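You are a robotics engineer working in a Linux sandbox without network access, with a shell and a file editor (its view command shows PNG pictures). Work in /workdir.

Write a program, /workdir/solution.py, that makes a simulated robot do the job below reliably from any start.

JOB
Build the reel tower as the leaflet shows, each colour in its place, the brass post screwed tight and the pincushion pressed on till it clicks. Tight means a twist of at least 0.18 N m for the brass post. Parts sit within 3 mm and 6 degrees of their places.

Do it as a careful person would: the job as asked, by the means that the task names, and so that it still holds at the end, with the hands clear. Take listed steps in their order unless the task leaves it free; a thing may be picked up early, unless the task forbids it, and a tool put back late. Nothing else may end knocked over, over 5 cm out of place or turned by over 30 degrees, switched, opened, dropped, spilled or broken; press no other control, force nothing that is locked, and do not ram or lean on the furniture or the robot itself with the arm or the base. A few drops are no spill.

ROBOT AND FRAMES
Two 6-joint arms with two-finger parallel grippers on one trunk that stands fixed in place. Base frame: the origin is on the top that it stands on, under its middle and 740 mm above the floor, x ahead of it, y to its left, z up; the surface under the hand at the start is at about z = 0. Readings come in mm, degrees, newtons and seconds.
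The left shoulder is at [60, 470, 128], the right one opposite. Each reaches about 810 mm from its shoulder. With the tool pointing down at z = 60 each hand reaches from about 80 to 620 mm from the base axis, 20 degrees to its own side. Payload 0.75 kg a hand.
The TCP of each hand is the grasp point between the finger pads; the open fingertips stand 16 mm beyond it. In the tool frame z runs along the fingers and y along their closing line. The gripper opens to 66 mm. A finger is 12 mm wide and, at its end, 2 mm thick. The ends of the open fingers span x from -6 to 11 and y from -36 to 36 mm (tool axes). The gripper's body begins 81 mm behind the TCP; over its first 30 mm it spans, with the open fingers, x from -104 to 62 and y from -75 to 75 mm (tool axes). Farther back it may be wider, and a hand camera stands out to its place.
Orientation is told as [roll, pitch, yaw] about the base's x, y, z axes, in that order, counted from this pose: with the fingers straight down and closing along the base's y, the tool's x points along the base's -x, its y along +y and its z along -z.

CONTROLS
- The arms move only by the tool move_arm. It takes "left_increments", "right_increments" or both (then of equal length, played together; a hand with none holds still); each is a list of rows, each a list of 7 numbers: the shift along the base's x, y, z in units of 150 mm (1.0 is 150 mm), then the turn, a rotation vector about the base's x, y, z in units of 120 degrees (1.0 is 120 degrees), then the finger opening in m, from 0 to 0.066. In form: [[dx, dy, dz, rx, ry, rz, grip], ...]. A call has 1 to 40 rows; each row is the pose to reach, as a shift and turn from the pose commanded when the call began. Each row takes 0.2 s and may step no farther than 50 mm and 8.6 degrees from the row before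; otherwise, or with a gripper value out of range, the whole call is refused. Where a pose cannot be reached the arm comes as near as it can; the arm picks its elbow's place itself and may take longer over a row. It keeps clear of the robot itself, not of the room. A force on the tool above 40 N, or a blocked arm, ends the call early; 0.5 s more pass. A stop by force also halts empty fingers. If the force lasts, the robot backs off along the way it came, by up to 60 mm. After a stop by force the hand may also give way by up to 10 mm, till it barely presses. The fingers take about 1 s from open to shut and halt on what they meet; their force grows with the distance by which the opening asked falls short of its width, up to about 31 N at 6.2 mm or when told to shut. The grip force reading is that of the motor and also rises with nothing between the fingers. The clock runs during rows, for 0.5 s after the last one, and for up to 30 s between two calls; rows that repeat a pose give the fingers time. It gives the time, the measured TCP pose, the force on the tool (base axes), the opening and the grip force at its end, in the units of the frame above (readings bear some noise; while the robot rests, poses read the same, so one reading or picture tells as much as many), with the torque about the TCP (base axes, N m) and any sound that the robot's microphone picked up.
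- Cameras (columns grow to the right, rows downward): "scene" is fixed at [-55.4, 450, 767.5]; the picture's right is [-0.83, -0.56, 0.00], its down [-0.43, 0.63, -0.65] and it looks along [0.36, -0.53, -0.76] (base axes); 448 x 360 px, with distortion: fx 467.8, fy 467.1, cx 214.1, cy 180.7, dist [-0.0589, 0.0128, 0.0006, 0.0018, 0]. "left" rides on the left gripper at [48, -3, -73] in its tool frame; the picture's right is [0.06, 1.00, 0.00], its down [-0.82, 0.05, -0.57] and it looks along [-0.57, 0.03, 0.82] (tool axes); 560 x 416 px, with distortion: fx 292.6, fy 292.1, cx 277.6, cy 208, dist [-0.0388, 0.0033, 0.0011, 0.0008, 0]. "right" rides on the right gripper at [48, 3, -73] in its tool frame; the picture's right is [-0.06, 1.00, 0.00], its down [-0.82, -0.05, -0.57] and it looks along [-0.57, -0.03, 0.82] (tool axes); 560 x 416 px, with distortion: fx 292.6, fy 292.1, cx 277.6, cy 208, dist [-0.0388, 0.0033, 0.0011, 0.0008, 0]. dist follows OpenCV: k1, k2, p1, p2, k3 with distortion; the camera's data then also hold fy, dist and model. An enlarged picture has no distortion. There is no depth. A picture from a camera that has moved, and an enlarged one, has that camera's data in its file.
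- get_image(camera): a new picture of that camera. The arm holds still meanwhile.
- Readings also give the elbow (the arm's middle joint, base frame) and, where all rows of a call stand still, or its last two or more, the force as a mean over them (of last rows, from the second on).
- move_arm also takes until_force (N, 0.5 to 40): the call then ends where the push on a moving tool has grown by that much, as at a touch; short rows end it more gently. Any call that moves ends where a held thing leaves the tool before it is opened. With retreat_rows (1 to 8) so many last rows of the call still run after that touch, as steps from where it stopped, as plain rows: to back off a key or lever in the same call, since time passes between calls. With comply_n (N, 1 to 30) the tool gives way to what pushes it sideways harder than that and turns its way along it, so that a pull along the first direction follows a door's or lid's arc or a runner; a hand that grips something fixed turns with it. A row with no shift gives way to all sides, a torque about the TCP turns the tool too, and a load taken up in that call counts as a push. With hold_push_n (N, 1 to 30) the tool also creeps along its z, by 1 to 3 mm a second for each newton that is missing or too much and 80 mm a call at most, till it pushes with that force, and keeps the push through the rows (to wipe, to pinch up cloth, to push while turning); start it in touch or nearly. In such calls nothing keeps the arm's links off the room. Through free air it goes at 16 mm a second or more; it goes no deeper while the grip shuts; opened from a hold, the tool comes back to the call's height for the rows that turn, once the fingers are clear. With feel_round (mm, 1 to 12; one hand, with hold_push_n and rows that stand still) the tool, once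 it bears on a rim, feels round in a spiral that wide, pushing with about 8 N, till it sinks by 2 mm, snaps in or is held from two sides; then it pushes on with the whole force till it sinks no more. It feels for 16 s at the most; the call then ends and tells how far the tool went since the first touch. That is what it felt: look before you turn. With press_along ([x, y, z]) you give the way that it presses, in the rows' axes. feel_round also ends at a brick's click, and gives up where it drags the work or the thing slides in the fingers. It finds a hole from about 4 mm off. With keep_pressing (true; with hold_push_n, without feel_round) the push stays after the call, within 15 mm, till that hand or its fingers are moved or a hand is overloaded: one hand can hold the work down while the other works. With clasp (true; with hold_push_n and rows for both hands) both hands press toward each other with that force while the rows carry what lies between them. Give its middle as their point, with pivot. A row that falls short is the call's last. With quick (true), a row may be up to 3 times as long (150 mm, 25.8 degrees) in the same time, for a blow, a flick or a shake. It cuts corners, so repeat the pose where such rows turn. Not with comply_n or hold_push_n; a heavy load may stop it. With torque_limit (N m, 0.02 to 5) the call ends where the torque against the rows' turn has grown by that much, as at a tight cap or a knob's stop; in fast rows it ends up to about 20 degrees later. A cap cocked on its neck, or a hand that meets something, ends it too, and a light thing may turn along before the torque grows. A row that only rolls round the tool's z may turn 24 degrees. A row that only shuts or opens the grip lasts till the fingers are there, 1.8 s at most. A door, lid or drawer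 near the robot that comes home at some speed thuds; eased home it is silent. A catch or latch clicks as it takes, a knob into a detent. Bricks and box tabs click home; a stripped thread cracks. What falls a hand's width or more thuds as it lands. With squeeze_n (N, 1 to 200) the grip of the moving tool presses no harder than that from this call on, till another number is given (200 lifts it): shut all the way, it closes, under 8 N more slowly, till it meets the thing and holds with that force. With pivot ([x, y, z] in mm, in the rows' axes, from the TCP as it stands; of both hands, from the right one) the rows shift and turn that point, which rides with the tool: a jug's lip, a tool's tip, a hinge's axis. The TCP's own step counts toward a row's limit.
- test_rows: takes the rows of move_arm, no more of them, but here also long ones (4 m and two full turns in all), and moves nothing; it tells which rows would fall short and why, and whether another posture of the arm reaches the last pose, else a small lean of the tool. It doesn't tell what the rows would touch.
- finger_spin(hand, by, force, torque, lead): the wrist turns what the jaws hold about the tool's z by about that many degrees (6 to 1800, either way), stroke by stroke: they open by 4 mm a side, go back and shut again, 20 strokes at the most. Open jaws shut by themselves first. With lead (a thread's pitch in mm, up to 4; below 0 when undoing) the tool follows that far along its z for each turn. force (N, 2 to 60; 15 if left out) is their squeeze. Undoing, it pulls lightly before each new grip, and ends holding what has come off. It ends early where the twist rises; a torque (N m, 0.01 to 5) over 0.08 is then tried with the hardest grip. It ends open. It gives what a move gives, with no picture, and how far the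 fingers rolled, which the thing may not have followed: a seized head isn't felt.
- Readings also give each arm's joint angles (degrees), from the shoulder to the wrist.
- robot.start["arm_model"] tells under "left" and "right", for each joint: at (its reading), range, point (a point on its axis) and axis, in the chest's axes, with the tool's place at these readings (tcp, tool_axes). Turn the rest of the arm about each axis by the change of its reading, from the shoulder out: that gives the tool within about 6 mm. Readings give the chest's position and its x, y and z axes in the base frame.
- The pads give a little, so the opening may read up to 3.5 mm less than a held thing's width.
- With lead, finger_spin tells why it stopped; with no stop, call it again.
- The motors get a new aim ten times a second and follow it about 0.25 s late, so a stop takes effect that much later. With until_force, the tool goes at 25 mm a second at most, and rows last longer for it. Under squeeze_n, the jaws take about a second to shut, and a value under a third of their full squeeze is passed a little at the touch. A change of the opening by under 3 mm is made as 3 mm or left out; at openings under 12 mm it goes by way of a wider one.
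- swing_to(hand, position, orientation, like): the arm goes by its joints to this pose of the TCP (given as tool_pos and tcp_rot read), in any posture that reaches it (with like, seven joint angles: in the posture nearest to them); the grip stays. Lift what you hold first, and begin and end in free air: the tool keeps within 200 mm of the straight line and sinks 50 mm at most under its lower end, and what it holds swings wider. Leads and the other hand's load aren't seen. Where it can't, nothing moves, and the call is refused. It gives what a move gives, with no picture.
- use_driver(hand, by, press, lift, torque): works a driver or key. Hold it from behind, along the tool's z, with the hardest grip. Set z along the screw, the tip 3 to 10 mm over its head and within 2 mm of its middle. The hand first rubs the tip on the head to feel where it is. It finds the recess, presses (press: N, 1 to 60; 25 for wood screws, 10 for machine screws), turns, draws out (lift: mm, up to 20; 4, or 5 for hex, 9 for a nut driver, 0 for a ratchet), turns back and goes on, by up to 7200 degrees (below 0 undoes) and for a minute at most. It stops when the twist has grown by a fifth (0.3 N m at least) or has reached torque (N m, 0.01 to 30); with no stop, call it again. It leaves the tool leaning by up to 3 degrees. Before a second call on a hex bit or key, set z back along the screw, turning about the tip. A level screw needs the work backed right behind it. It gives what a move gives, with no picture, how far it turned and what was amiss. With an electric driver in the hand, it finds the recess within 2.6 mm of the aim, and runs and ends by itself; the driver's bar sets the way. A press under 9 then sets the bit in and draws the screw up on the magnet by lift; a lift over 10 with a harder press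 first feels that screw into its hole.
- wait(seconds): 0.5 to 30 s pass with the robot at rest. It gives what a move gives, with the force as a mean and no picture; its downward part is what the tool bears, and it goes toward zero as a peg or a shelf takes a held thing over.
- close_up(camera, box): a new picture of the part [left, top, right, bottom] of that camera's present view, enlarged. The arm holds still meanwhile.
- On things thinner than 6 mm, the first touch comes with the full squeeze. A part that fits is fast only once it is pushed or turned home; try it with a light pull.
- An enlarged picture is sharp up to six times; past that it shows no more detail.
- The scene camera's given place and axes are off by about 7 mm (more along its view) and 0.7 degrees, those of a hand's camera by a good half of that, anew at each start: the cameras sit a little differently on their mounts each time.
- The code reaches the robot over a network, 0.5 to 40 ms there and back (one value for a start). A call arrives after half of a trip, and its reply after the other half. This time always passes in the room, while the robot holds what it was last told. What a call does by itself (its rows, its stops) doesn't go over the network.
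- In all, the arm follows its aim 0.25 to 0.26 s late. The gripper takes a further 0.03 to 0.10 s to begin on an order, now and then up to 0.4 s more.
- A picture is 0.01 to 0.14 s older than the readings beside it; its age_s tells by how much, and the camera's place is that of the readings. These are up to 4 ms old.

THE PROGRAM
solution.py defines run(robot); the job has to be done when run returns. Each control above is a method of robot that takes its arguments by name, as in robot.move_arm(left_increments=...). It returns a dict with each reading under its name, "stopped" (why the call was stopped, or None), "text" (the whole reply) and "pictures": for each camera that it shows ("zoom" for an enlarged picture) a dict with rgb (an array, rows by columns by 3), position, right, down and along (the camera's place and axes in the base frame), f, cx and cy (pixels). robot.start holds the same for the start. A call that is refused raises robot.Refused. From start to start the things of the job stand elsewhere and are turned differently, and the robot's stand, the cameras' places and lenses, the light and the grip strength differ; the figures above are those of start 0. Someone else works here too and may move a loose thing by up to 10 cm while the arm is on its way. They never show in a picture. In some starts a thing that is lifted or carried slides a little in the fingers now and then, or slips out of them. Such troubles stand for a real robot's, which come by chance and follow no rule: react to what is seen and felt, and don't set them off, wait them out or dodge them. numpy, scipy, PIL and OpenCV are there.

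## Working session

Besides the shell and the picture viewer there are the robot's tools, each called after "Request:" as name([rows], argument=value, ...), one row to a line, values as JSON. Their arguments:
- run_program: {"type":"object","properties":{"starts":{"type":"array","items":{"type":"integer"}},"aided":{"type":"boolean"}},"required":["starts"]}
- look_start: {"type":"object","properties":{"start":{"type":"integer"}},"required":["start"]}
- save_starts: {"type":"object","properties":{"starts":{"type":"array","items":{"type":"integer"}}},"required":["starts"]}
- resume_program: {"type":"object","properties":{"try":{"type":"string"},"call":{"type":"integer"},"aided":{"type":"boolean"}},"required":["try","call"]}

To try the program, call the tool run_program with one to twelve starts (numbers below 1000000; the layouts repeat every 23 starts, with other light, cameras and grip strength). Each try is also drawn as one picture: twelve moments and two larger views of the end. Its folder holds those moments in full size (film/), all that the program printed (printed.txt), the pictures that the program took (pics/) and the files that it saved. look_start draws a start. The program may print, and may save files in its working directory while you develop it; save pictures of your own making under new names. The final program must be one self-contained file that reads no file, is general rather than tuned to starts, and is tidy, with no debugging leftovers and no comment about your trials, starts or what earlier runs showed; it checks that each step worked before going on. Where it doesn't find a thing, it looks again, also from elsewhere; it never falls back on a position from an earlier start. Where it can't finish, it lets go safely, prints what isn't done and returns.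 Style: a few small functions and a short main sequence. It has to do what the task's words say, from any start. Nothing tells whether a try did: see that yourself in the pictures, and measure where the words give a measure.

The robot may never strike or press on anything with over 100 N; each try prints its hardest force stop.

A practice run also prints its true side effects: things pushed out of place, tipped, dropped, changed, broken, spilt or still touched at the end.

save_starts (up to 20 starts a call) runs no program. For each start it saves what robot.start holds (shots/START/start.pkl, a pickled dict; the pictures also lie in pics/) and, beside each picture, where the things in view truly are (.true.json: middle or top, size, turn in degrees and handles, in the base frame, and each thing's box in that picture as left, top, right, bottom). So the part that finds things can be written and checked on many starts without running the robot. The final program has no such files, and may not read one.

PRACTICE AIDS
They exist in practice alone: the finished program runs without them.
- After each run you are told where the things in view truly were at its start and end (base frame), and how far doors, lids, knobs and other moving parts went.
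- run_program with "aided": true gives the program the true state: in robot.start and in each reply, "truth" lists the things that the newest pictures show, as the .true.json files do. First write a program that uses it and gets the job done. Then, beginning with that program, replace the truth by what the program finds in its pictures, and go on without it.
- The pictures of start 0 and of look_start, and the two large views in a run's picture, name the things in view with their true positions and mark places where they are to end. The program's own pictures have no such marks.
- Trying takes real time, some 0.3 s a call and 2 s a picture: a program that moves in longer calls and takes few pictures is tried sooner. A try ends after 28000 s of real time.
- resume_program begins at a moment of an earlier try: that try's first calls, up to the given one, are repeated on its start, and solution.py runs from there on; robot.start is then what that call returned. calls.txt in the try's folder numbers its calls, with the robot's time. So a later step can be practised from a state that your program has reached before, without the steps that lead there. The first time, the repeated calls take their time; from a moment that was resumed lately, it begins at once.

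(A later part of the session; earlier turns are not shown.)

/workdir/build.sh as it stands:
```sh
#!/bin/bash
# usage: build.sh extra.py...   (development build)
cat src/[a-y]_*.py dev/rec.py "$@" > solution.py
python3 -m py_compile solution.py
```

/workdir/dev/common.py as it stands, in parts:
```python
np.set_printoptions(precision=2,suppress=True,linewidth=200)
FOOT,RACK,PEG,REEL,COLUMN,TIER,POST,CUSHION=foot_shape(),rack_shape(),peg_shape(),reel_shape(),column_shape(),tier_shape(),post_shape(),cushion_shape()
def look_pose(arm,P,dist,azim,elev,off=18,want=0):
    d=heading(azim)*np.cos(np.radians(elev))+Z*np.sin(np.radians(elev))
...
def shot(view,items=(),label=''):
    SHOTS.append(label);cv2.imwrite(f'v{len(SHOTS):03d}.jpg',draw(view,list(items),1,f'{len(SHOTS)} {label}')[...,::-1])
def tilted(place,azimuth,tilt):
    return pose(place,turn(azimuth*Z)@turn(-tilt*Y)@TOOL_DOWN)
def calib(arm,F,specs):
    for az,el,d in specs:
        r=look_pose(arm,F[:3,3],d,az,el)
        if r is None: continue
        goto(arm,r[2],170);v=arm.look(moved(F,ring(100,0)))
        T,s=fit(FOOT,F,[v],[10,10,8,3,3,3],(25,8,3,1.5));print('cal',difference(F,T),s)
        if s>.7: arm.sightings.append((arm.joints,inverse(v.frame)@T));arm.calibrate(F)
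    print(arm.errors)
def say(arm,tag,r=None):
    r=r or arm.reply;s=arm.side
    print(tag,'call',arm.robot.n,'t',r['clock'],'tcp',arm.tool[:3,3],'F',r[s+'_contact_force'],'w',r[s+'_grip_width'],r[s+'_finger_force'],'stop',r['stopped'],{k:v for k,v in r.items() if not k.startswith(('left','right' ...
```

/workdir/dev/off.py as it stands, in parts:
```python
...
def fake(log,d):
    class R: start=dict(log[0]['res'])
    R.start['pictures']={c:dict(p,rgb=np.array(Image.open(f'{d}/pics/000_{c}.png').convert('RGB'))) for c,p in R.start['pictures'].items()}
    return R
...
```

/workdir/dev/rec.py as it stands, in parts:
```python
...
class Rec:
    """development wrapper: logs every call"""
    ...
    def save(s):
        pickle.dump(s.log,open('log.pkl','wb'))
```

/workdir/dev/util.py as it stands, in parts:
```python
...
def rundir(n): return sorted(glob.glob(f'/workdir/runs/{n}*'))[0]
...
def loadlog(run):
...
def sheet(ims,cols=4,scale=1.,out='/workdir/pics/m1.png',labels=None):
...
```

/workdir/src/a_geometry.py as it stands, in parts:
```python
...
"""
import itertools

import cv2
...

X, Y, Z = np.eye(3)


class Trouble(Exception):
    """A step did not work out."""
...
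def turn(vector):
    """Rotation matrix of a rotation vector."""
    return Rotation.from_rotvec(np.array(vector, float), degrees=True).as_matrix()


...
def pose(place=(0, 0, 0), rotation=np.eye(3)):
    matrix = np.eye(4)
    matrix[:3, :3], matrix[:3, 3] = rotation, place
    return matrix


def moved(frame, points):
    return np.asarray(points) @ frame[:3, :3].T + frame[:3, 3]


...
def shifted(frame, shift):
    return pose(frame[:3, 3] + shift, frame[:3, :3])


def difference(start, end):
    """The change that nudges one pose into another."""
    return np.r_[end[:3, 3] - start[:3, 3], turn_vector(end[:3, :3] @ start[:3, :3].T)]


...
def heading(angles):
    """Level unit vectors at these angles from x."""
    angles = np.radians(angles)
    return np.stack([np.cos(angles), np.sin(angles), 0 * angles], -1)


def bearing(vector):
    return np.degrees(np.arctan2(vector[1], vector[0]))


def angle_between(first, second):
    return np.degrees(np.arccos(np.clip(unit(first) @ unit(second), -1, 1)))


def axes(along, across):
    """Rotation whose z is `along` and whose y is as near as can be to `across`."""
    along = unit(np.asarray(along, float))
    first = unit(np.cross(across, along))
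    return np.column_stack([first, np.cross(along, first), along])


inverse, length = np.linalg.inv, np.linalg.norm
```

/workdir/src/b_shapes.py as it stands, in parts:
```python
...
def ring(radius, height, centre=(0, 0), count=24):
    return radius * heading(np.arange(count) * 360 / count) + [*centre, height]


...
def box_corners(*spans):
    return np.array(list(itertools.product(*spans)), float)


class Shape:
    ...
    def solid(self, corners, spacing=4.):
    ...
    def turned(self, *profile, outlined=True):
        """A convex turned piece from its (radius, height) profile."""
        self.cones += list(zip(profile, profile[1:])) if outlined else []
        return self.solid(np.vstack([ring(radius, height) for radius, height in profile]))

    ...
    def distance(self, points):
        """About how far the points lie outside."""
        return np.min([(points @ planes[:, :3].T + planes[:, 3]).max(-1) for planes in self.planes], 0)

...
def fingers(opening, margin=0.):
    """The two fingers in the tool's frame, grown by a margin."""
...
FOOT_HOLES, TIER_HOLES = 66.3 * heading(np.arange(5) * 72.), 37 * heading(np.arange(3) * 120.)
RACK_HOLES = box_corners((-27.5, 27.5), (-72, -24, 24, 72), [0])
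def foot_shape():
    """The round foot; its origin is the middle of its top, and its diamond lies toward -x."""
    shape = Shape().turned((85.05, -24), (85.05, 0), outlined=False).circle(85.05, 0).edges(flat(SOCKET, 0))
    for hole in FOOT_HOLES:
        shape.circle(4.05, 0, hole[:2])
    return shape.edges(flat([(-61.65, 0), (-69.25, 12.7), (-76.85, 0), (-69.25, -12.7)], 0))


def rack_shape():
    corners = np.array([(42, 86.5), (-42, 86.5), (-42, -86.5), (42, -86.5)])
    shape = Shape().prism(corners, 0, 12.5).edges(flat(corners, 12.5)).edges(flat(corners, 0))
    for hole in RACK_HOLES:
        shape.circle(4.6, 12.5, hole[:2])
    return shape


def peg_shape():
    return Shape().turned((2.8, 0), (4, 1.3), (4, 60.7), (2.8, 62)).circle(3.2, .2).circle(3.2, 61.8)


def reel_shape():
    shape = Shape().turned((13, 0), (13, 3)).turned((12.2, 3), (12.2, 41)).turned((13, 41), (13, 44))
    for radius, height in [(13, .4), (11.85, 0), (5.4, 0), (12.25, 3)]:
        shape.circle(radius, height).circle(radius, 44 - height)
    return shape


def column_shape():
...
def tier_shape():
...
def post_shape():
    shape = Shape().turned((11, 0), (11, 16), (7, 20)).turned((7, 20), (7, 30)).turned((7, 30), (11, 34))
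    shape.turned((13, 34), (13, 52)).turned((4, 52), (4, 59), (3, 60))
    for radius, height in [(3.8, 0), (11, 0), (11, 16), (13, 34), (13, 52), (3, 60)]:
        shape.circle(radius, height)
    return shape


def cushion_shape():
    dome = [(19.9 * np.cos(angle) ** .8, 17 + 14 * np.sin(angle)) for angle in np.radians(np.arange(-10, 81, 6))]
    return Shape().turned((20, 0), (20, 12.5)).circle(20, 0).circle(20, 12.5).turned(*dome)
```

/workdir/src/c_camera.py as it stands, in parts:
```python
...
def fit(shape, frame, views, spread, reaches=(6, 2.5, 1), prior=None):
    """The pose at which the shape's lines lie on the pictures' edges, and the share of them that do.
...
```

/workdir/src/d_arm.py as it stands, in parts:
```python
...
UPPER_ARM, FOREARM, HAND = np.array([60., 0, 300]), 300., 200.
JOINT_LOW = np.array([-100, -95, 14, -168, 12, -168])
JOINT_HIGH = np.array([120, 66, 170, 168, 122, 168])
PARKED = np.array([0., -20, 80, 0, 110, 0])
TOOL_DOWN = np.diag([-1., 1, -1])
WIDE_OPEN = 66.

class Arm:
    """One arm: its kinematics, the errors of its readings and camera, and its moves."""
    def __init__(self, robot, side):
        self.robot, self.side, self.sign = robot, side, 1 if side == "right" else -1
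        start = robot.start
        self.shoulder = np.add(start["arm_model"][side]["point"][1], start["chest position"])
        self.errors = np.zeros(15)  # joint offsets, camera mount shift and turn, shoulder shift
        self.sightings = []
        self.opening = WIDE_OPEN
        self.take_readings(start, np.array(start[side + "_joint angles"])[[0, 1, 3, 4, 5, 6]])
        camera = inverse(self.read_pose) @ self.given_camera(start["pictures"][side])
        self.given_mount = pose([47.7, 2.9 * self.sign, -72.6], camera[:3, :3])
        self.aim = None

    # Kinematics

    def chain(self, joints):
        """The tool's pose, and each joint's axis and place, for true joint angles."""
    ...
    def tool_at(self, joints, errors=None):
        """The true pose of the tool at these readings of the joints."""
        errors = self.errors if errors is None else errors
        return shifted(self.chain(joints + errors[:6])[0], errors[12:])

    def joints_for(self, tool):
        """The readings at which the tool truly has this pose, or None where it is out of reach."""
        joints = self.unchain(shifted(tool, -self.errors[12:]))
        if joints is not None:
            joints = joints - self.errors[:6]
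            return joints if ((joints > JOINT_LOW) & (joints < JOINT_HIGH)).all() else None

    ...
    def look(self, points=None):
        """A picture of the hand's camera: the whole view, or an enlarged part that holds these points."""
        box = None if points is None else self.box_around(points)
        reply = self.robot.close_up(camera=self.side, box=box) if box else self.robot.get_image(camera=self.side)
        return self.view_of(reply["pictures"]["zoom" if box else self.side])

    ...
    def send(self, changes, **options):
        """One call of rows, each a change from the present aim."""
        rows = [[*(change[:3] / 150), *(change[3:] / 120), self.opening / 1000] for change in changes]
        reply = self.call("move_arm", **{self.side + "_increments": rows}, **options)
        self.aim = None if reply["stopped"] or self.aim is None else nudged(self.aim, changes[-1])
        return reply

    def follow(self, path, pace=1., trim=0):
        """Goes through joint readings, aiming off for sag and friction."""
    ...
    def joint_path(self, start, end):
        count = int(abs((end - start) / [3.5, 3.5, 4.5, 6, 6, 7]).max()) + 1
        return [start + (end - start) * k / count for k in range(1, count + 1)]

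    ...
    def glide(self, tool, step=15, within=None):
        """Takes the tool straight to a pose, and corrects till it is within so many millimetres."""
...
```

```bash
cd /workdir && cat >> src/b_shapes.py <<'EOF'


@functools.cache
def hand_shape(opening):
    """Fingers, rail, both camera housings and wrist."""
    shape = fingers(opening)
    for spans in [((-35, 35), (-77, 77), (-125, -74)), ((-112, -30), (-26, 26), (-140, -85)),
                  ((30, 64), (-12, 12), (-98, -72)), ((-38, 38), (-38, 38), (-240, -125))]:
        shape.solid(box_corners(*spans), 0)
    return shape


def tilted(place, azimuth=0, tilt=0):
    """A tool pose that points down and leans toward an azimuth; at a positive tilt the camera is underneath."""
    return pose(place, turn(azimuth * Z) @ turn(-tilt * Y) @ TOOL_DOWN)


def spun(frame, angle):
    return frame @ pose(rotation=turn(angle * Z))


@dataclasses.dataclass(eq=False)
class Kind:
    """What parts of one make have in common."""
    shape: Shape
    width: float = 0          # between the pads
    grips: tuple = ()         # tool poses in the part's frame
    step: int = 15            # a grip may go round the part's axis by multiples of this
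    symmetry: int = 15        # the part is the same after a turn of this much
    reversible: bool = False  # both ends are alike

    @property
    def height(self):
        return self.shape.corners[:, 2].max()


def grips_at(*places, tilts=(0, 12, 24, 34, 44, 54, -24, -36, -46, -56)):
    return [tilted(place, 0, tilt) for place in places for tilt in tilts]


FOOT, RACK = Kind(foot_shape()), Kind(rack_shape())
PEG = Kind(peg_shape(), 8, grips_at((0, 0, 56)), reversible=True)
REEL = Kind(reel_shape(), 24.4, grips_at((0, 0, 36)), reversible=True)
COLUMN = Kind(column_shape(), 30, grips_at((0, 0, 86)), symmetry=120)
TIER = Kind(tier_shape(), 30, grips_at((-32, 0, 17)), 120, 120)
POST = Kind(post_shape(), 26, grips_at((0, 0, 48)))
CUSHION = Kind(cushion_shape(), 40, grips_at((0, 0, 19)))


@dataclasses.dataclass(eq=False)
class Part:
    name: str
    kind: Kind
    frame: np.ndarray = None

    @property
    def middle(self):
        return moved(self.frame, self.kind.height / 2 * Z)

    @property
    def corners(self):
        return moved(self.frame, self.kind.shape.corners)
EOF
python3 - <<'EOF'
s=open('/workdir/src/a_geometry.py').read()
s=s.replace("import itertools\n","import dataclasses\nimport functools\nimport itertools\n").replace("X, Y, Z = np.eye(3)\n","X, Y, Z = np.eye(3)\nTOOL_DOWN = np.diag([-1., 1, -1])\n")
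open('/workdir/src/a_geometry.py','w').write(s)
s=open('/workdir/src/d_arm.py').read()
s=s.replace("TOOL_DOWN = np.diag([-1., 1, -1])\n","")
s=s.replace("        self.aim = None\n\n    # Kin","        self.aim = None\n        self.held, self.in_hand = None, None\n\n    # Kin")
open('/workdir/src/d_arm.py','w').write(s)
EOF
cat > src/e_bench.py <<'EOF'


# ------------------------------------------------------------------ planning

MAT_TOP = 9.
APPROACH = 50.


class Bench:
    """Both arms and all that is known to stand on the table; plans moves that keep clear of it."""

    def __init__(self, robot):
        self.right, self.left = self.arms = [Arm(robot, side) for side in ("right", "left")]
        self.parts = []
        self.mat = np.array([[-1000, -1000], [1000, 1000]])

    def floor(self, points):
        """The height of the mat or the table under these points."""
        return MAT_TOP * ((points[..., :2] > self.mat[0]) & (points[..., :2] < self.mat[1])).all(-1)

    def obstacles(self, *left_out):
        return np.vstack([np.full((1, 3), 9999.)] + [moved(part.frame, part.kind.shape.skin) for part in self.parts
                                                     if part.frame is not None and part not in left_out])

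    def clearance(self, arm, joints, points, opening, loaded=False):
        """How near the hand, its load and the forearm come to these points; how near the hand comes to the floor."""
        tool, hand = arm.tool_at(joints), hand_shape(round(opening))
        elbow, wrist = arm.chain(joints)[2][2:4]
        high = points[points[:, 2] > min(elbow[2], wrist[2]) - 80] - elbow
        forearm = length(high - (high @ (wrist - elbow) / FOREARM ** 2).clip(0, 1)[:, None] * (wrist - elbow), axis=1) - 42
        gaps, lows = [forearm.min(initial=40)], []
        for shape, frame in [(hand, tool)] + ([(arm.held.kind.shape, tool @ arm.in_hand)] if loaded else []):
            corners = moved(frame, shape.corners)
            near = points[((points > corners.min(0) - 30) & (points < corners.max(0) + 30)).all(1)]
            gaps.append(shape.distance(moved(inverse(frame), near)).min(initial=40))
            lows.append((corners[:, 2] - self.floor(corners)).min())
        return min(gaps), min(lows)

    @staticmethod
    def awkwardness(joints):
        """A cost for postures near the joints' limits, a straight wrist or a stretched elbow."""
        room = np.minimum(joints - JOINT_LOW, JOINT_HIGH - joints)
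        return abs(joints[3]) / 30 + abs(joints[5]) / 120 + (np.clip(1 - room / [10, 10, 25, 25, 20, 25], 0, 1) ** 2).sum() * 12

    def pose_cost(self, arm, tools, points, opening):
        """A cost for going through these poses of the tool; infinite where one is out of reach or bumps."""
        path = [arm.joints_for(tool) for tool in tools]
        if any(joints is None for joints in path) or abs(path[-1] - path[0]).max() > 50:
            return np.inf
        gap, low = np.min([self.clearance(arm, joints, points, opening) for joints in path], 0)
        if gap < 1.5 or low < 1:
            return np.inf
        return max(map(self.awkwardness, path)) + 40 * np.clip(1 - gap / 14, 0, 1) ** 2 + 10 * np.clip(1 - low / 6, 0, 1)

    def best_grip(self, arm, part, goal, grips):
        """The cheapest way for this arm to take the part and put it at the goal: cost, grip, and the goal as turned."""
        kind, points, best = part.kind, self.obstacles(part), (np.inf, None, None)
        angles = np.arange(0, 360, kind.step)
        for grip in grips:
            base_cost = angle_between(grip[:3, 2], -Z) / 8 + 4 * (grip[2, 0] > .1)
            if base_cost > best[0]:
                continue
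            takes, puts = np.full((2, len(angles)), np.inf)
            for index, angle in enumerate(angles):
                tool = spun(part.frame, angle) @ grip
                if abs(tool[2, 1]) < .25 and tool[2, 2] < -.4:
                    line = [shifted(tool, -back * tool[:3, 2]) for back in (0, APPROACH / 2, APPROACH)]
                    takes[index] = self.pose_cost(arm, line, points, kind.width + 20) + 20 * abs(tool[2, 1])
            for index, angle in enumerate(angles if takes.min() + base_cost < best[0] else []):
                tool = spun(goal, angle) @ grip
                puts[index] = self.pose_cost(arm, [tool, shifted(tool, 25 * Z), shifted(tool, 60 * Z)], points, kind.width + 12)
            turns = angles - angles[:, None]
            costs = base_cost + takes[:, None] + puts + np.where(turns % kind.symmetry, np.inf, 0)
            take, put = np.unravel_index(costs.argmin(), costs.shape)
            if costs.min() < best[0]:
                best = costs.min(), spun(np.eye(4), angles[take]) @ grip, spun(goal, turns[take, put])
        return best

    @staticmethod
    def joints_above(arm, tool, height):
        """Joint readings with the tool raised to a height, and drawn in or out as far as the reach asks."""
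        outward = heading(bearing(tool[:3, 3] - arm.shoulder))
        for shift in sorted(range(-200, 100, 15), key=abs):
            joints = arm.joints_for(shifted(tool, max(height - tool[2, 3], 0) * Z + shift * outward))
            if joints is not None:
                return joints

    def travel(self, arm, tool):
        """Takes the hand over everything in between to a pose in free air."""
        start, end, points = arm.joints, arm.joints_for(tool), self.obstacles(arm.held)
        if end is None:
            raise Trouble(f"the {arm.side} hand cannot reach there")

        def gap(joints):
            return self.clearance(arm, joints, points, max(arm.width, arm.opening), arm.held is not None)

        needed, lowest = np.minimum(np.minimum(gap(start), gap(end)) - 3, [18, 130])
        far = length(tool[:2, 3] - arm.tool[:2, 3]) > 110
        routes = []
        for height in range(0, 420, 30):
            up, over = (self.joints_above(arm, ends, height) for ends in (arm.tool, tool))
            if up is None or over is None or 0 < height < min(arm.tool[2, 3], tool[2, 3]):
                continue
            legs = [arm.joint_path(*leg) for leg in ((start, up), (up, over), (over, end))]
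            gaps = [np.array([gap(joints) for joints in leg]) for leg in legs]
            slack = min(np.vstack(gaps)[:, 0].min() - needed, np.vstack(gaps)[:, 1].min() - lowest,
                        gaps[1][len(gaps[1]) // 4:len(gaps[1]) * 3 // 4 + 1, 1].min() - 70 * far)
            routes.append((slack, sum(legs, [])))
            if slack >= 0:
                break
        if not routes:
            raise Trouble(f"the {arm.side} hand finds no way there")
        arm.follow(max(routes, key=lambda route: route[0])[1])
EOF
python3 - <<'EOF'
s=open('/workdir/dev/common.py').read()
s=s.replace("FOOT,RACK,PEG,REEL,COLUMN,TIER,POST,CUSHION=foot_shape(),rack_shape(),peg_shape(),reel_shape(),column_shape(),tier_shape(),post_shape(),cushion_shape()\n","")
s=s.replace("def tilted(place,azimuth,tilt):\n    return pose(place,turn(azimuth*Z)@turn(-tilt*Y)@TOOL_DOWN)\n","")
s=s.replace("fit(FOOT,","fit(FOOT.shape,").replace("if s>.7","if s>.8")
s+='''def start0(B):
    P={}
    def add(n,k,f): P[n]=Part(n,k,f);B.parts.append(P[n])
    add('foot',FOOT,pose([300,-120,33.]));add('rack',RACK,pose([282.5,128,9.]))
    for i,h in enumerate(RACK_HOLES): add(f'peg{i}',PEG,pose(h+[282.5,128,9]))
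    for n,p in dict(red=(428,-194),yellow=(483,-383),green=(189,34),blue=(190,-312),purple=(356,-478),pink=(253,-505),white=(427,-338)).items(): add(n,REEL,pose([*p,9]))
    add('orange',REEL,pose([114,-147.8,13],axes(heading(2),heading(92))))
    add('column',COLUMN,pose([414,-98,9],turn(Z*-29)));add('tier',TIER,pose([489,185,9],turn(Z*-85)))
    add('post',POST,pose([421.4,-227.2,20],axes(-heading(136)+.052*Z,heading(46))));add('cushion',CUSHION,pose([307,-411,9]))
    B.mat=np.array([[175,-520],[500,280]])
    return P
def run(robot):
    robot=Rec(robot)
    try: body(robot)
    finally: robot.save()
'''
open('/workdir/dev/common.py','w').write(s)
EOF
cat > dev/exp4.py <<'EOF'
def body(robot):
    B=Bench(robot);a,b=B.arms;W=start0(B)
    for arm in(a,b): arm.follow(arm.joint_path(arm.joints,PARKED))
    F=W['foot'].frame
    calib(b,F,[(110,45,230),(140,50,280),(80,50,280),(100,55,340),(125,45,220)])
    S=PEG.shape
    for n,(ri,hi,mode) in enumerate([(3,4,'plain'),(7,3,'feel'),(2,0,'feel0'),(6,2,'plain')]):
        peg=W[f'peg{ri}'];goal=F@pose(FOOT_HOLES[hi]-10*Z)
        c,grip,goal=B.best_grip(b,peg,goal,PEG.grips);print('plan',c,angle_between(grip[:3,2],-Z),b.joints_for(peg.frame@grip),b.joints_for(goal@grip))
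        b.opening=28.;G=peg.frame@grip
        B.travel(b,shifted(G,-50*G[:3,2]))
        v=b.look(peg.corners);P,s=fit(S,peg.frame,[v],[3,3,1,1,1,.1],(7,2,1));print('peg',P[:3,3],s);shot(v,[(S,P)],'peg')
        G=shifted(G,moved(P,56*Z)-G[:3,3])
        b.glide(G,10,within=1.5);say(b,'at peg')
        b.grip(0);say(b,'shut');H=inverse(b.tool)@P;print(H[:3,3]);b.held,b.in_hand=peg,H
        b.glide(shifted(G,Z*30),10);say(b,'lifted')
        B.travel(b,shifted(goal,20*Z)@grip)
        for k in range(3):
            v=b.look();Fl,s=fit(FOOT.shape,F,[v],[3,3,3,1,1,1],(6,2.5,1));
            Pn,s2=fit(S,b.tool@H,[v],[2,2,2,2,2,2],(5,2,1));shot(v,[(FOOT.shape,Fl),(S,Pn)],'wide')
            hole=moved(Fl,FOOT_HOLES[hi]);v2=b.look(np.r_[moved(Pn,S.corners[S.corners[:,2]<5]),hole+ring(8,0)])
            Pn,s2=fit(S,Pn,[v,v2],[1,1,1,1,1,1],(2,1));v.occluders.append((S,Pn));v2.occluders.append((S,Pn))
            Fl,s=fit(FOOT.shape,Fl,[v,v2],[1,1,1,.5,.5,.5],(2,1));hole=moved(Fl,FOOT_HOLES[hi]);v2.occluders.pop();shot(v2,[(FOOT.shape,Fl),(S,Pn)],'zoom')
            H=inverse(b.tool)@Pn
            print('foot',difference(F,Fl),s,'peg in hand',H[:3,3],H[:3,2],s2,'tip-hole',Pn[:3,3]-hole,'lean',Pn[:3,2]-Fl[:3,2])
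            if k==1: break
            ax=np.cross(Pn[:3,2],Fl[:3,2])*57.3
            want=pose(hole+4*Z,turn(ax)@Pn[:3,:3]);b.glide(want@inverse(H),10,within=.8);say(b,'hover')
        if mode=='plain':
            for dz in(-2,-6,-10,-16,-22,-28):
                b.glide(pose(hole+dz*Z,want[:3,:3])@inverse(H),2);say(b,f'down {dz}');print((b.tool@H)[:3,3]-hole)
        else:
            r=b.send([np.zeros(6)]*5,hold_push_n=12,feel_round=4,press_along=[0,0,-1]);say(b,'feel');print(r['text'],(b.tool@H)[:3,3]-hole);b.aim=None
        v=b.look();shot(v,[(S,b.tool@H)],'in');shot(b.look(hole+ring(14,0)),[],'in')
        b.grip(22);say(b,'open');b.held=None;b.glide(shifted(b.tool,Z*20-30*b.tool[:3,2]),10)
        v=b.look();Pn,s=fit(S,pose(hole-10*Z),[v],[1,1,4,2,2,1],(8,3,1));print('after',Pn[:3,3]-hole,Pn[:3,2],s);shot(v,[(S,Pn)],'after');peg.frame=Pn
    B.travel(b,b.tool_at(PARKED))
EOF
python3 -c "
exec(open('dev/off.py').read());exec(open('dev/common.py').read())
import time
log=loadlog('009');B=Bench(fake(log,rundir('009')));W=start0(B);F=W['foot'].frame;b=B.left
for ri,hi in[(3,4),(7,3),(2,0),(6,2)]:
    t=time.time();peg=W[f'peg{ri}'];c,grip,goal=B.best_grip(b,peg,F@pose(FOOT_HOLES[hi]-10*Z),PEG.grips);print(c,angle_between(grip[:3,2],-Z),grip[2,0],b.joints_for(peg.frame@grip),b.joints_for(goal@grip),time.time()-t);peg.frame=goal
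"; ./build.sh dev/common.py dev/exp4.py
```

```text
8.794544454573025 44.00000000011867 -0.6946583704589973 [ 78.77   7.2  127.02 -51.7   62.03 125.94] [ 66.61  50.51  49.01   9.66  37.18 -13.78] 0.6188676357269287
6.313180689466114 34.00000000016991 -0.5591929034707469 [  33.97   22.9    97.14   25.08   84.42 -138.99] [73.19 43.58 57.79  1.44 44.65 -2.52] 0.38222289085388184
6.7354325058189914 34.00000000016991 -0.5591929034707469 [  46.04   24.59   94.31   23.78   86.51 -140.85] [63.09 45.92 53.45 -2.37 46.7   4.19] 0.40250539779663086
1.7101023267278035 12.000000000539105 -0.20791169081775931 [ 52.63   8.99 111.97  -2.16  47.17   8.93] [71.04 41.27 56.26  0.87 70.51 -4.17] 0.20105218887329102
```

Request:
run_program(starts=[0])

```text
start 0: the program ran to its end; ended at 227 s after 143 calls; force stops 0; side effects: none; picture: runs/011_start0/film.png
truly, at the start (base frame, mm): reel peg middle [255.0, 200.0, 40.0], turned -90.0 degrees; silk reel middle [428.0, -194.0, 31.0], turned -130.0 degrees; reel peg middle [255.0, 152.0, 40.0], turned -90.0 degrees; silk reel middle [136.0, -147.0, 13.0], turned -88.0 degrees; reel peg middle [255.0, 104.0, 40.0], turned -90.0 degrees; silk reel middle [483.0, -383.0, 31.0], turned 60.0 degrees; reel peg middle [255.0, 56.0, 40.0], turned -90.0 degrees; silk reel middle [189.0, 34.0, 31.0], turned 8.0 degrees; reel peg middle [310.0, 200.0, 40.0], turned -90.0 degrees; silk reel middle [190.0, -312.0, 31.0], turned -91.0 degrees; reel peg middle [310.0, 152.0, 40.0], turned -90.0 degrees; silk reel middle [356.0, -478.0, 31.0], turned 115.0 degrees; reel peg middle [310.0, 104.0, 40.0], turned -90.0 degrees; silk reel middle [253.0, -505.0, 31.0], turned -154.0 degrees; reel peg middle [310.0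, 56.0, 40.0], turned -90.0 degrees; silk reel middle [427.0, -338.0, 31.0], turned -175.0 degrees
truly, at the end (base frame, mm): reel peg middle [321.0, -184.0, 50.0], turned -168.0 degrees; silk reel middle [428.0, -194.0, 31.0], turned -130.0 degrees; reel peg middle [422.0, -133.0, 13.0], turned 145.0 degrees; silk reel middle [136.0, -147.0, 13.0], turned -88.0 degrees; reel peg middle [255.0, 104.0, 40.0], turned -90.0 degrees; silk reel middle [483.0, -383.0, 31.0], turned 60.0 degrees; reel peg middle [255.0, 56.0, 40.0], turned -90.0 degrees; silk reel middle [189.0, 34.0, 31.0], turned 8.0 degrees; reel peg middle [246.0, -160.0, 50.0], turned 4.0 degrees; silk reel middle [190.0, -312.0, 31.0], turned -91.0 degrees; reel peg middle [246.0, -81.0, 50.0], turned -122.0 degrees; silk reel middle [356.0, -478.0, 31.0], turned 115.0 degrees; reel peg middle [310.0, 104.0, 40.0], turned -90.0 degrees; silk reel middle [253.0, -505.0, 31.0], turned -154.0 degrees; reel peg middle [310.0, 56.0, 40.0], turned -90.0 degrees; silk reel middle [427.0, -338.0, 31.0], turned -175.0 degrees
3, 382.9]
right_tcp_rot: [-0.1, -9.6, -0.1]
right_contact_force: [0.2, -0.2, 0.8]
right_mean force: [0.06, 0.01, 0.02]
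right_wrist_torque: [-0.02, 0.01, 0.01]
right_grip_width: 66.0
right_finger_force: 0.0
right_joint angles: [0.0, -20.2, 0.0, 80.3, -0.1, 110.3, 0.0]
right_elbow: [12.0, -469.8, 430.1]
left joints allow a turn about the tool's z of: [170.0, -170.0]
the left tool went since the first touch: [3.1, -3.5, -4.3]
chest position: [-0.0, 0.2, 128.0]
chest axes: [[1.0, 0.0, 0.0001], [0.0, 1.0, 0.0], [-0.0001, 0.0, 1.0]] [ 7.97 -8.76 -6.58]
open call 109 t 188.7 tcp [ 372.45 -123.48   68.48] F [0.7, -1.1, 1.8] w 22.3 0.0 stop None {}
after [  0.06   0.07 -12.88] [-0.  0.  1.] 0.20192307692307693
plan 1.7119659474687088 12.000000000539105 [ 52.66   9.03 112.47  -3.04  47.44   6.1 ] [71.01 41.38 56.73  0.02 70.72 -7.1 ]
peg [312.7  151.7    8.15] 0.6875
at peg call 116 t 197.1 tcp [311.82 151.44  62.98] F [-0.8, -0.7, -3.9] w 28.3 0.0 stop None {}
shut call 117 t 198.7 tcp [311.91 151.54  63.38] F [0.8, 0.1, 0.1] w 6.7 30.9 stop None {}
[10.93  0.6  54.14]
lifted call 118 t 200.0 tcp [311.73 151.13  92.84] F [0.8, -0.3, -4.3] w 6.5 30.6 stop None {}
foot [-0.22  0.13 -1.77 -0.05  0.03 -0.01] 0.639344262295082 peg in hand [ 9.21  0.01 54.76] [-0.21  0.01 -0.98] 0.6984126984126984 tip-hole [ 0.33 -0.71 10.3 ] lean [ 0.01 -0.   -0.  ]
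hover call 128 t 209.5 tcp [245.25 -78.29  88.27] F [1.0, -2.1, 2.7] w 6.5 31.0 stop None {}
foot [-0.05  0.22 -1.66  0.13  0.03  0.01] 0.6631578947368421 peg in hand [ 9.59  0.08 55.54] [-0.21  0.01 -0.98] 0.463768115942029 tip-hole [1.15 1.79 0.65] lean [-0.    0.01 -0.  ]
down -2 call 131 t 210.8 tcp [244.95 -78.7   86.08] F [-1.7, 8.3, 0.9] w 6.5 31.3 stop None {}
[-0.19 -0.06 -1.69]
down -6 call 132 t 211.9 tcp [244.96 -79.6   85.8 ] F [-1.3, 1.2, 7.8] w 6.5 31.5 stop None {}
[-0.11 -1.35 -1.95]
down -10 call 133 t 213.5 tcp [244.59 -80.45  78.7 ] F [0.9, -3.2, 3.1] w 6.5 31.1 stop None {}
[-0.34 -2.37 -9.04]
down -16 call 134 t 214.8 tcp [244.21 -80.39  72.58] F [-0.5, -0.1, 2.2] w 6.5 30.8 stop None {}
[ -0.9   -1.94 -15.17]
down -22 call 135 t 216.2 tcp [244.82 -81.3   71.6 ] F [0.8, -3.3, 9.4] w 6.5 31.0 stop None {}
[ -0.2   -3.24 -16.13]
down -28 call 136 t 218.1 tcp [245.15 -82.2   71.33] F [-0.8, -1.9, 14.7] w 6.5 31.1 stop None {}
[  0.57  -4.95 -16.35]
open call 139 t 219.6 tcp [244.48 -79.1   57.54] F [-1.6, 4.4, 0.3] w 21.6 0.1 stop None {}
after [ -0.31  -0.62 -16.94] [ 0.   -0.02  1.  ] 0.6770833333333334
```

```bash
cd /workdir && grep -v "^right_\|^left_\|^chest\|^clock" runs/011*/printed.txt | cut -c1-230 | head -70; cat >> dev/util.py <<'EOF'
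def vs(run,ns,cols=4,scale=.75,out='/workdir/pics/m1.png'):
    d=run if '/' in run else rundir(run)
    sheet([f'{d}/v{n:03d}.jpg' for n in ns],cols,scale,out)
EOF
python3 -c "
import sys;sys.path.insert(0,'dev');from util import *
vs('011',[1,2,3,4,5,6,7,8,17,18,19,20,21,22,23,24])"
```

```text
cal [ 0.34  3.78 -7.44  1.32 -2.58 -2.2 ] 0.9407407407407408
cal [-3.78  7.12 -9.19  1.33  0.49 -0.26] 0.9381818181818182
cal [-1.6   0.23  1.51  0.15 -0.09 -0.2 ] 0.9454545454545454
cal [-0.11  0.61  1.04  0.13 -0.17 -0.04] 0.8654545454545455
cal [ 0.5  -0.24 -1.02 -0.08 -0.28 -0.01] 0.9612403100775194
[ 0.25 -0.26 -0.28  0.81 -0.27  3.16  1.49  1.21 -0.8   0.35  0.22 -0.05  2.1   0.16 -0.41]
plan 8.779811807020499 44.00000000011867 [ 78.91   7.37 127.33 -52.31  62.55 122.92] [ 66.56  50.55  49.64   8.65  37.29 -16.64]
peg [259.27 201.06   7.86] 0.6574074074074074
at peg call 33 t 71.6 tcp [260.52 201.28  64.78] F [-0.7, -1.4, -1.1] w 28.1 0.0 stop None {}
shut call 34 t 73.2 tcp [260.72 200.78  65.19] F [0.6, 0.4, 0.4] w 4.6 30.9 stop None {}
[41.05  0.64 40.04]
lifted call 35 t 74.3 tcp [259.64 203.42  93.58] F [0.6, -0.4, -4.0] w 4.6 30.5 stop None {}
foot [-0.34 -2.72 -0.83  0.16  0.08 -0.04] 1.0 peg in hand [40.98 -0.23 40.42] [-0.73  0.01 -0.68] 0.8255813953488372 tip-hole [-0.06  6.38  6.7 ] lean [ 0.03 -0.04 -0.  ]
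hover call 46 t 85.7 tcp [ 317.69 -185.35   93.36] F [1.0, -1.6, 3.3] w 4.6 30.9 stop None {}
foot [-0.21 -3.13 -1.06  0.04  0.13 -0.06] 1.0 peg in hand [41.08 -0.08 41.27] [-0.75  0.01 -0.67] 0.813953488372093 tip-hole [-1.29  0.99  2.94] lean [ 0.01 -0.02 -0.  ]
down -2 call 49 t 87.1 tcp [ 317.68 -183.73   88.88] F [5.5, -11.2, 0.0] w 4.6 31.4 stop None {}
[-1.38 -0.7  -1.11]
down -6 call 50 t 88.2 tcp [ 318.21 -184.71   89.09] F [-0.5, 0.0, 4.4] w 4.6 31.3 stop None {}
[-0.5  -2.14 -0.87]
down -10 call 51 t 89.8 tcp [ 318.27 -185.12   84.69] F [1.0, -3.6, 4.3] w 4.3 30.8 stop None {}
[-0.26 -2.83 -5.25]
down -16 call 52 t 91.5 tcp [ 318.42 -185.33   80.99] F [0.1, 0.1, 3.5] w 4.3 31.1 stop None {}
[ 0.12 -3.21 -8.93]
down -22 call 53 t 93.5 tcp [ 318.44 -186.23   78.99] F [0.3, -0.3, 7.7] w 4.3 30.6 stop None {}
[  0.18  -4.31 -10.91]
down -28 call 54 t 95.8 tcp [ 318.98 -186.82   77.29] F [0.6, -1.2, 9.9] w 4.3 31.6 stop None {}
[  0.75  -5.4  -12.57]
open call 57 t 97.3 tcp [ 316.96 -183.96   60.94] F [-0.6, -0.4, 0.8] w 22.3 0.0 stop None {}
after [ 0.4  -0.84 -9.1 ] [ 0.01 -0.04  1.  ] 0.6330275229357798
plan 6.3056699278604595 34.00000000016991 [  33.9    22.86   97.83   24.35   84.52 -142.06] [73.16 43.71 58.23  0.46 44.88 -5.38]
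peg [311.7  199.66   8.44] 0.6796116504854369
at peg call 63 t 106.7 tcp [310.65 199.69  63.83] F [0.7, -0.2, 2.0] w 28.3 0.1 stop None {}
shut call 64 t 108.3 tcp [309.85 199.09  63.63] F [2.3, -1.9, 4.1] w 6.7 30.5 stop None {}
[32.67 -0.05 44.53]
lifted call 65 t 109.6 tcp [309.95 198.84  93.65] F [-0.2, 0.5, -3.5] w 6.7 31.5 stop None {}
foot [-0.95 -1.38 -2.09 -0.09  0.05  0.12] 0.9067796610169492 peg in hand [31.23  1.17 45.14] [-0.59 -0.02 -0.81] 0.6588235294117647 tip-hole [0.6  5.27 9.09] lean [-0.01 -0.04 -0.  ]
hover call 76 t 121.5 tcp [ 244.42 -159.52   90.13] F [1.8, -4.9, 0.4] w 6.7 31.3 stop None {}
foot [-0.71 -1.58 -2.12 -0.12 -0.01 -0.1 ] 0.9217391304347826 peg in hand [31.41  1.1  46.46] [-0.6  -0.02 -0.8 ] 0.7078651685393258 tip-hole [-0.25  0.47  2.98] lean [ 0.01 -0.01 -0.  ]
feel call 79 t 140.7 tcp [ 245.   -162.39   68.94] F [-1.5, 4.7, 9.4] w 6.7 31.1 stop None {'the left tool went since the first touch': [-0.6, -0.4, -2.9]}
left joints allow a turn about the tool's z of: [170.0, -180.0]
the left tool went since the first touch: [-0.6, -0.4, -2.9]
open call 82 t 142.1 tcp [ 242.55 -160.01   53.98] F [1.1, -1.8, 1.5] w 21.6 0.0 stop None {}
after [ -0.15  -0.89 -15.46] [ 0.01 -0.04  1.  ] 0.6822429906542056
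plan 6.759708565264359 34.00000000016991 [  46.01   24.6    94.93   23.07   86.62 -143.87] [63.05 45.94 54.09 -3.34 46.85  1.32]
peg [253.21 152.19   6.54] 0.8269230769230769
at peg call 90 t 153.6 tcp [252.02 152.66  62.89] F [0.4, 0.4, -3.8] w 27.6 0.0 stop None {}
shut call 91 t 155.2 tcp [253.11 152.76  63.59] F [0.0, 0.3, 0.0] w 6.5 31.0 stop None {}
[31.99  0.91 47.24]
lifted call 92 t 156.3 tcp [252.47 152.46  91.79] F [0.8, -0.2, -3.2] w 6.2 30.7 stop None {}
foot [ 0.98 -1.9  -0.69  0.03 -0.07 -0.05] 0.9375 peg in hand [32.43  2.97 46.11] [-0.59 -0.06 -0.81] 0.7011494252873564 tip-hole [2.12 6.7  7.58] lean [-0.03 -0.07 -0.  ]
hover call 103 t 168.2 tcp [ 366.75 -120.21   91.83] F [3.7, -4.1, -0.8] w 6.2 30.7 stop None {}
foot [ 0.67 -2.18 -0.17 -0.02 -0.04 -0.01] 0.9318181818181818 peg in hand [32.67  2.92 46.17] [-0.6  -0.06 -0.8 ] 0.7640449438202247 tip-hole [0.08 2.88 2.47] lean [ 0.01 -0.01 -0.  ]
feel call 106 t 187.1 tcp [ 373.29 -126.75   82.76] F [-0.1, -1.0, 10.9] w 3.4 31.1 stop None {'the left tool went since the first touch': [3.1, -3.5, -4.3]}
left joints allow a turn about the tool's z of: [170.0, -170.0]
the left tool went since the first touch: [3.1, -3.5, -4.3]
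open call 109 t 188.7 tcp [ 372.45 -123.48   68.48] F [0.7, -1.1, 1.8] w 22.3 0.0 stop None {}
after [  0.06   0.07 -12.88] [-0.  0.  1.] 0.20192307692307693
plan 1.7119659474687088 12.000000000539105 [ 52.66   9.03 112.47  -3.04  47.44   6.1 ] [71.01 41.38 56.73  0.02 70.72 -7.1 ]
peg [312.7  151.7    8.15] 0.6875
at peg call 116 t 197.1 tcp [311.82 151.44  62.98] F [-0.8, -0.7, -3.9] w 28.3 0.0 stop None {}
shut call 117 t 198.7 tcp [311.91 151.54  63.38] F [0.8, 0.1, 0.1] w 6.7 30.9 stop None {}
[10.93  0.6  54.14]
lifted call 118 t 200.0 tcp [311.73 151.13  92.84] F [0.8, -0.3, -4.3] w 6.5 30.6 stop None {}
foot [-0.22  0.13 -1.77 -0.05  0.03 -0.01] 0.639344262295082 peg in hand [ 9.21  0.01 54.76] [-0.21  0.01 -0.98] 0.6984126984126984 tip-hole [ 0.33 -0.71 10.3 ] lean [ 0.01 -0.   -0.  ]
hover call 128 t 209.5 tcp [245.25 -78.29  88.27] F [1.0, -2.1, 2.7] w 6.5 31.0 stop None {}
foot [-0.05  0.22 -1.66  0.13  0.03  0.01] 0.6631578947368421 peg in hand [ 9.59  0.08 55.54] [-0.21  0.01 -0.98] 0.463768115942029 tip-hole [1.15 1.79 0.65] lean [-0.    0.01 -0.  ]
down -2 call 131 t 210.8 tcp [244.95 -78.7   86.08] F [-1.7, 8.3, 0.9] w 6.5 31.3 stop None {}
[-0.19 -0.06 -1.69]
down -6 call 132 t 211.9 tcp [244.96 -79.6   85.8 ] F [-1.3, 1.2, 7.8] w 6.5 31.5 stop None {}
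[-0.11 -1.35 -1.95]
```

View /workdir/pics/m1.png

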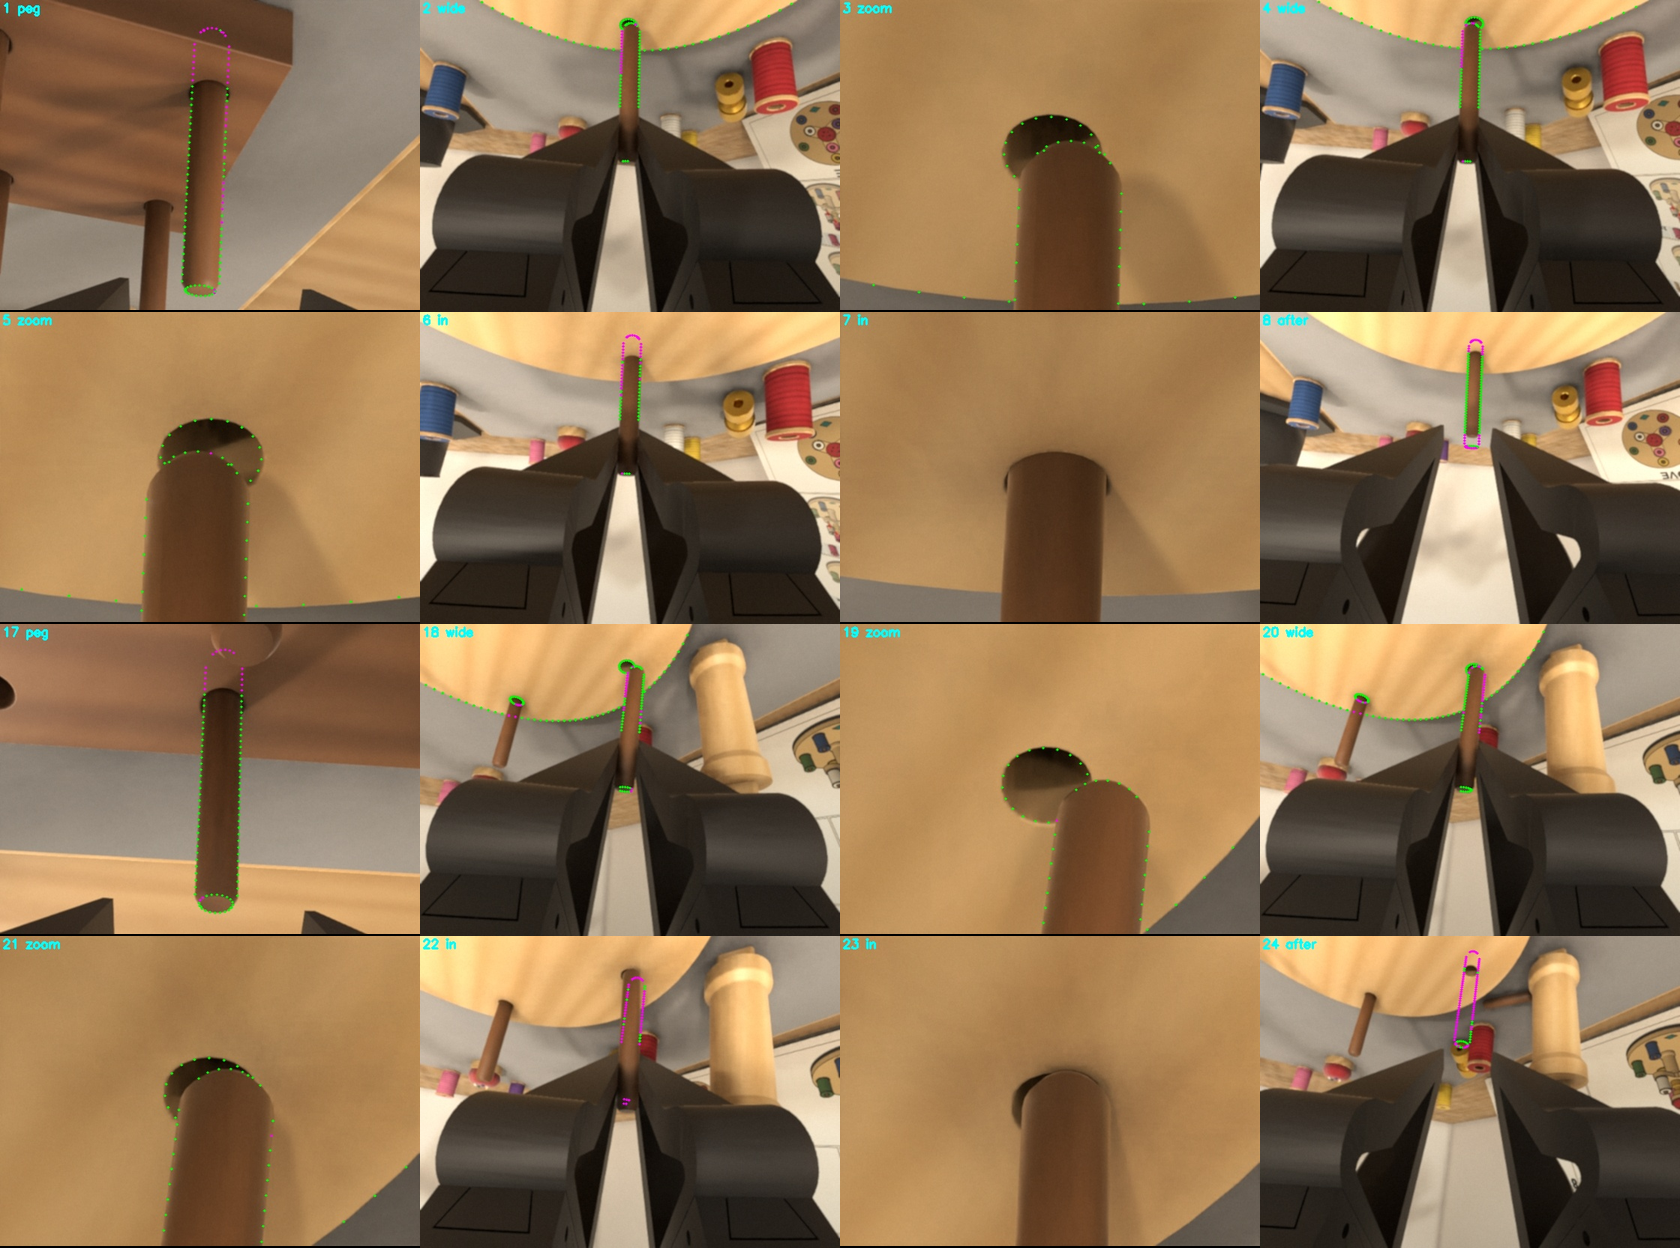

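```bash
cd /workdir
cat dev/exp3.py dev/a6.py; sed -n 1,12p runs/011*/calls.txt | cut -c1-200; python3 -c "
import sys;sys.path.insert(0,'dev');from util import *
log=loadlog('011');print(log[79]['res']['text'])"
```

```text
MOUNT={'right':(np.array([48,3,-73.]),np.array([-.574,-.0345,.818])),'left':(np.array([48,-3,-73.]),np.array([-.574,.0345,.818]))}
class Arm:
    def __init__(s,robot,side):
        s.robot=robot;s.side=side;s.g=0.066
        s.p=np.array(robot.start[side+'_tool_pos']).round();s.R=R0.copy()
        s.r=robot.swing_to(hand=side,position=s.p.tolist(),orientation=[0,0,0]);s.q=refine(joints(s.r,side),s.p,s.R,side)
        s.rec=[]
    def goq(s,q,step=8,still=0):
        n=max(1,int(np.ceil(np.abs((q-s.q)*[1.8,1.8,1.8,1.8,1.8,1.5]).max()/step)))
        while True:
            P=[fk(s.q+(q-s.q)*k/n,s.side) for k in range(n+1)]
            if all(np.linalg.norm(a[0]-b[0])<45 and Rot.from_matrix(a[1]@b[1].T).magnitude()<np.radians(8) for a,b in zip(P,P[1:])): break
            n+=1
        P=P[1:]+P[-1:]*still
        while P:
            rows=[[*((p-s.p)/150),*(Rot.from_matrix(R@s.R.T).as_rotvec(degrees=True)/120),s.g] for p,R in P[:18]]
            s.r=s.robot.move_arm(**{s.side+'_increments':rows});s.p,s.R=P[:18][-1];P=P[18:]
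        qr=refine(q,np.array(s.r[s.side+'_tool_pos']),tool_R(s.r[s.side+'_tcp_rot']),s.side)
        s.robot.log[-1]['q']=(s.side,s.q.copy(),q.copy(),qr);s.q=q.copy()
        if s.r['stopped']: print('STOP',s.r['text'])

def ikq(p,e,side,q0): return refine(q0,np.array(p,float),tool_R(e),side)
def run(robot):
    robot=Rec(robot)
    arms={k:Arm(robot,k) for k in('left','right')}
    a=arms['right'];b=arms['left']
    b.goq(np.array([0,-20,80,0,110,0.]))
    q=ikq([300,-120,190],[0,0,30],'right',[57,11,81,0,88,27])
    a.goq(q-3);a.goq(q)
    for k in range(6): a.goq(a.q)
    for k in range(24): a.goq(a.q+.04)
    a.goq(a.q,still=10)
    for k in range(4): a.goq(q-3);a.goq(q)
    for k in range(4): a.goq(q-3);a.goq(q,step=1)
    for k in range(14): a.goq(a.q+.5)
    a.goq(ikq([330,-120,190],[0,20,0],'right',q))
    for g in (.066,.04,.02,.008,0):
        a.g=g;a.goq(a.q,still=5);robot.get_image(camera='right')
        if g in(.066,.02): 
            robot.close_up(camera='right',box=[140,110,420,318])
    a.g=.066
    a.goq(ikq([300,-100,220],[0,0,0],'right',q))
    b.goq(ikq([300,130,230],[0,-50,-90],'left',[60,10,80,20,50,0]))
    robot.get_image(camera='left')
    a.goq(ikq([300,-100,220],[0,0,90],'right',q))
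    robot.get_image(camera='left')
    a.goq(ikq([300,-100,220],[0,0,-90],'right',q))
    robot.get_image(camera='left')
    robot.get_image(camera='scene')
    robot.save()
import sys; sys.path.insert(0,'dev')
from util import *; from fit0 import *; import kin
from a4 import grav
from scipy.optimize import least_squares
ALL,mR,mt=pickle.load(open('dev/cal007.pkl','rb'))
for (s,side),D in ALL.items():
    B=np.array([300,-20 if s==1 else -120,33.])
    Gs=[grav(d[0],side) for d in D]
    def res(x,usec):
        o=[]
        for (q,Rb,pb,_),g in zip(D,Gs):
            p,T=kin.fk(q+x[:6]+usec*x[12:18]*g,side)
            Rm=T@rv(x[9:12])@mR[side];tm=p+T@(mt[side]+x[6:9])
            o.append(np.r_[(tm+Rm@pb-B-x[18:21])/.4,(Rot.from_matrix(Rm@Rb).as_rotvec(degrees=True)-[0,0,x[21]])/.12])
        return np.r_[np.ravel(o),x[:6]/2,x[6:9]/3,x[9:12]/.4,x[12:18]/1,x[18:21]/[3,3,1],x[21]/1]
    for usec in(0,1):
        r=least_squares(res,np.zeros(22),args=(usec,),loss='soft_l1')
        e=r.fun[:len(D)*6].reshape(-1,6)*[.4,.4,.4,.12,.12,.12]
        print(s,side[0],r.x[:6],r.x[6:12],r.x[13:17],r.x[18:],'res',np.median(abs(e),0)*1.48)
1 0.8 s swing_to
2 4.8 s move_arm
3 5.5 s swing_to
4 8.3 s move_arm
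5 12.4 s move_arm
6 13.3 s move_arm
7 13.3 s close_up
8 14.6 s move_arm
9 18.7 s move_arm
10 23.1 s move_arm
11 25.6 s move_arm
12 26.4 s move_arm
clock: 140.7
left_tool_pos: [246.5, -159.2, 63.7]
left_tcp_rot: [2.2, -37.9, -78.3]
left_contact_force: [-1.5, 4.7, 9.4]
left_mean force: [0.31, -0.41, 8.73]
left_wrist_torque: [0.13, 0.0, 0.0]
left_grip_width: 6.7
left_finger_force: 31.1
left_joint angles: [73.2, 42.5, 0.0, 64.5, 1.6, 35.1, -5.4]
left_elbow: [131.1, 234.1, 308.9]
right_tool_pos: [305.6, -470.3, 382.9]
right_tcp_rot: [-0.1, -9.6, -0.1]
right_contact_force: [-0.5, 0.3, 0.2]
right_mean force: [0.1, -0.04, 0.06]
right_wrist_torque: [-0.01, 0.02, -0.04]
right_grip_width: 66.0
right_finger_force: 0.0
right_joint angles: [0.0, -20.2, 0.0, 80.3, -0.1, 110.3, 0.1]
right_elbow: [12.0, -469.8, 430.1]
left joints allow a turn about the tool's z of: [170.0, -180.0]
the left tool went since the first touch: [-0.6, -0.4, -2.9]
chest position: [-0.0, 0.2, 128.0]
chest axes: [[1.0, 0.0, 0.0001], [0.0, 1.0, 0.0], [-0.0001, 0.0, 1.0]]
```

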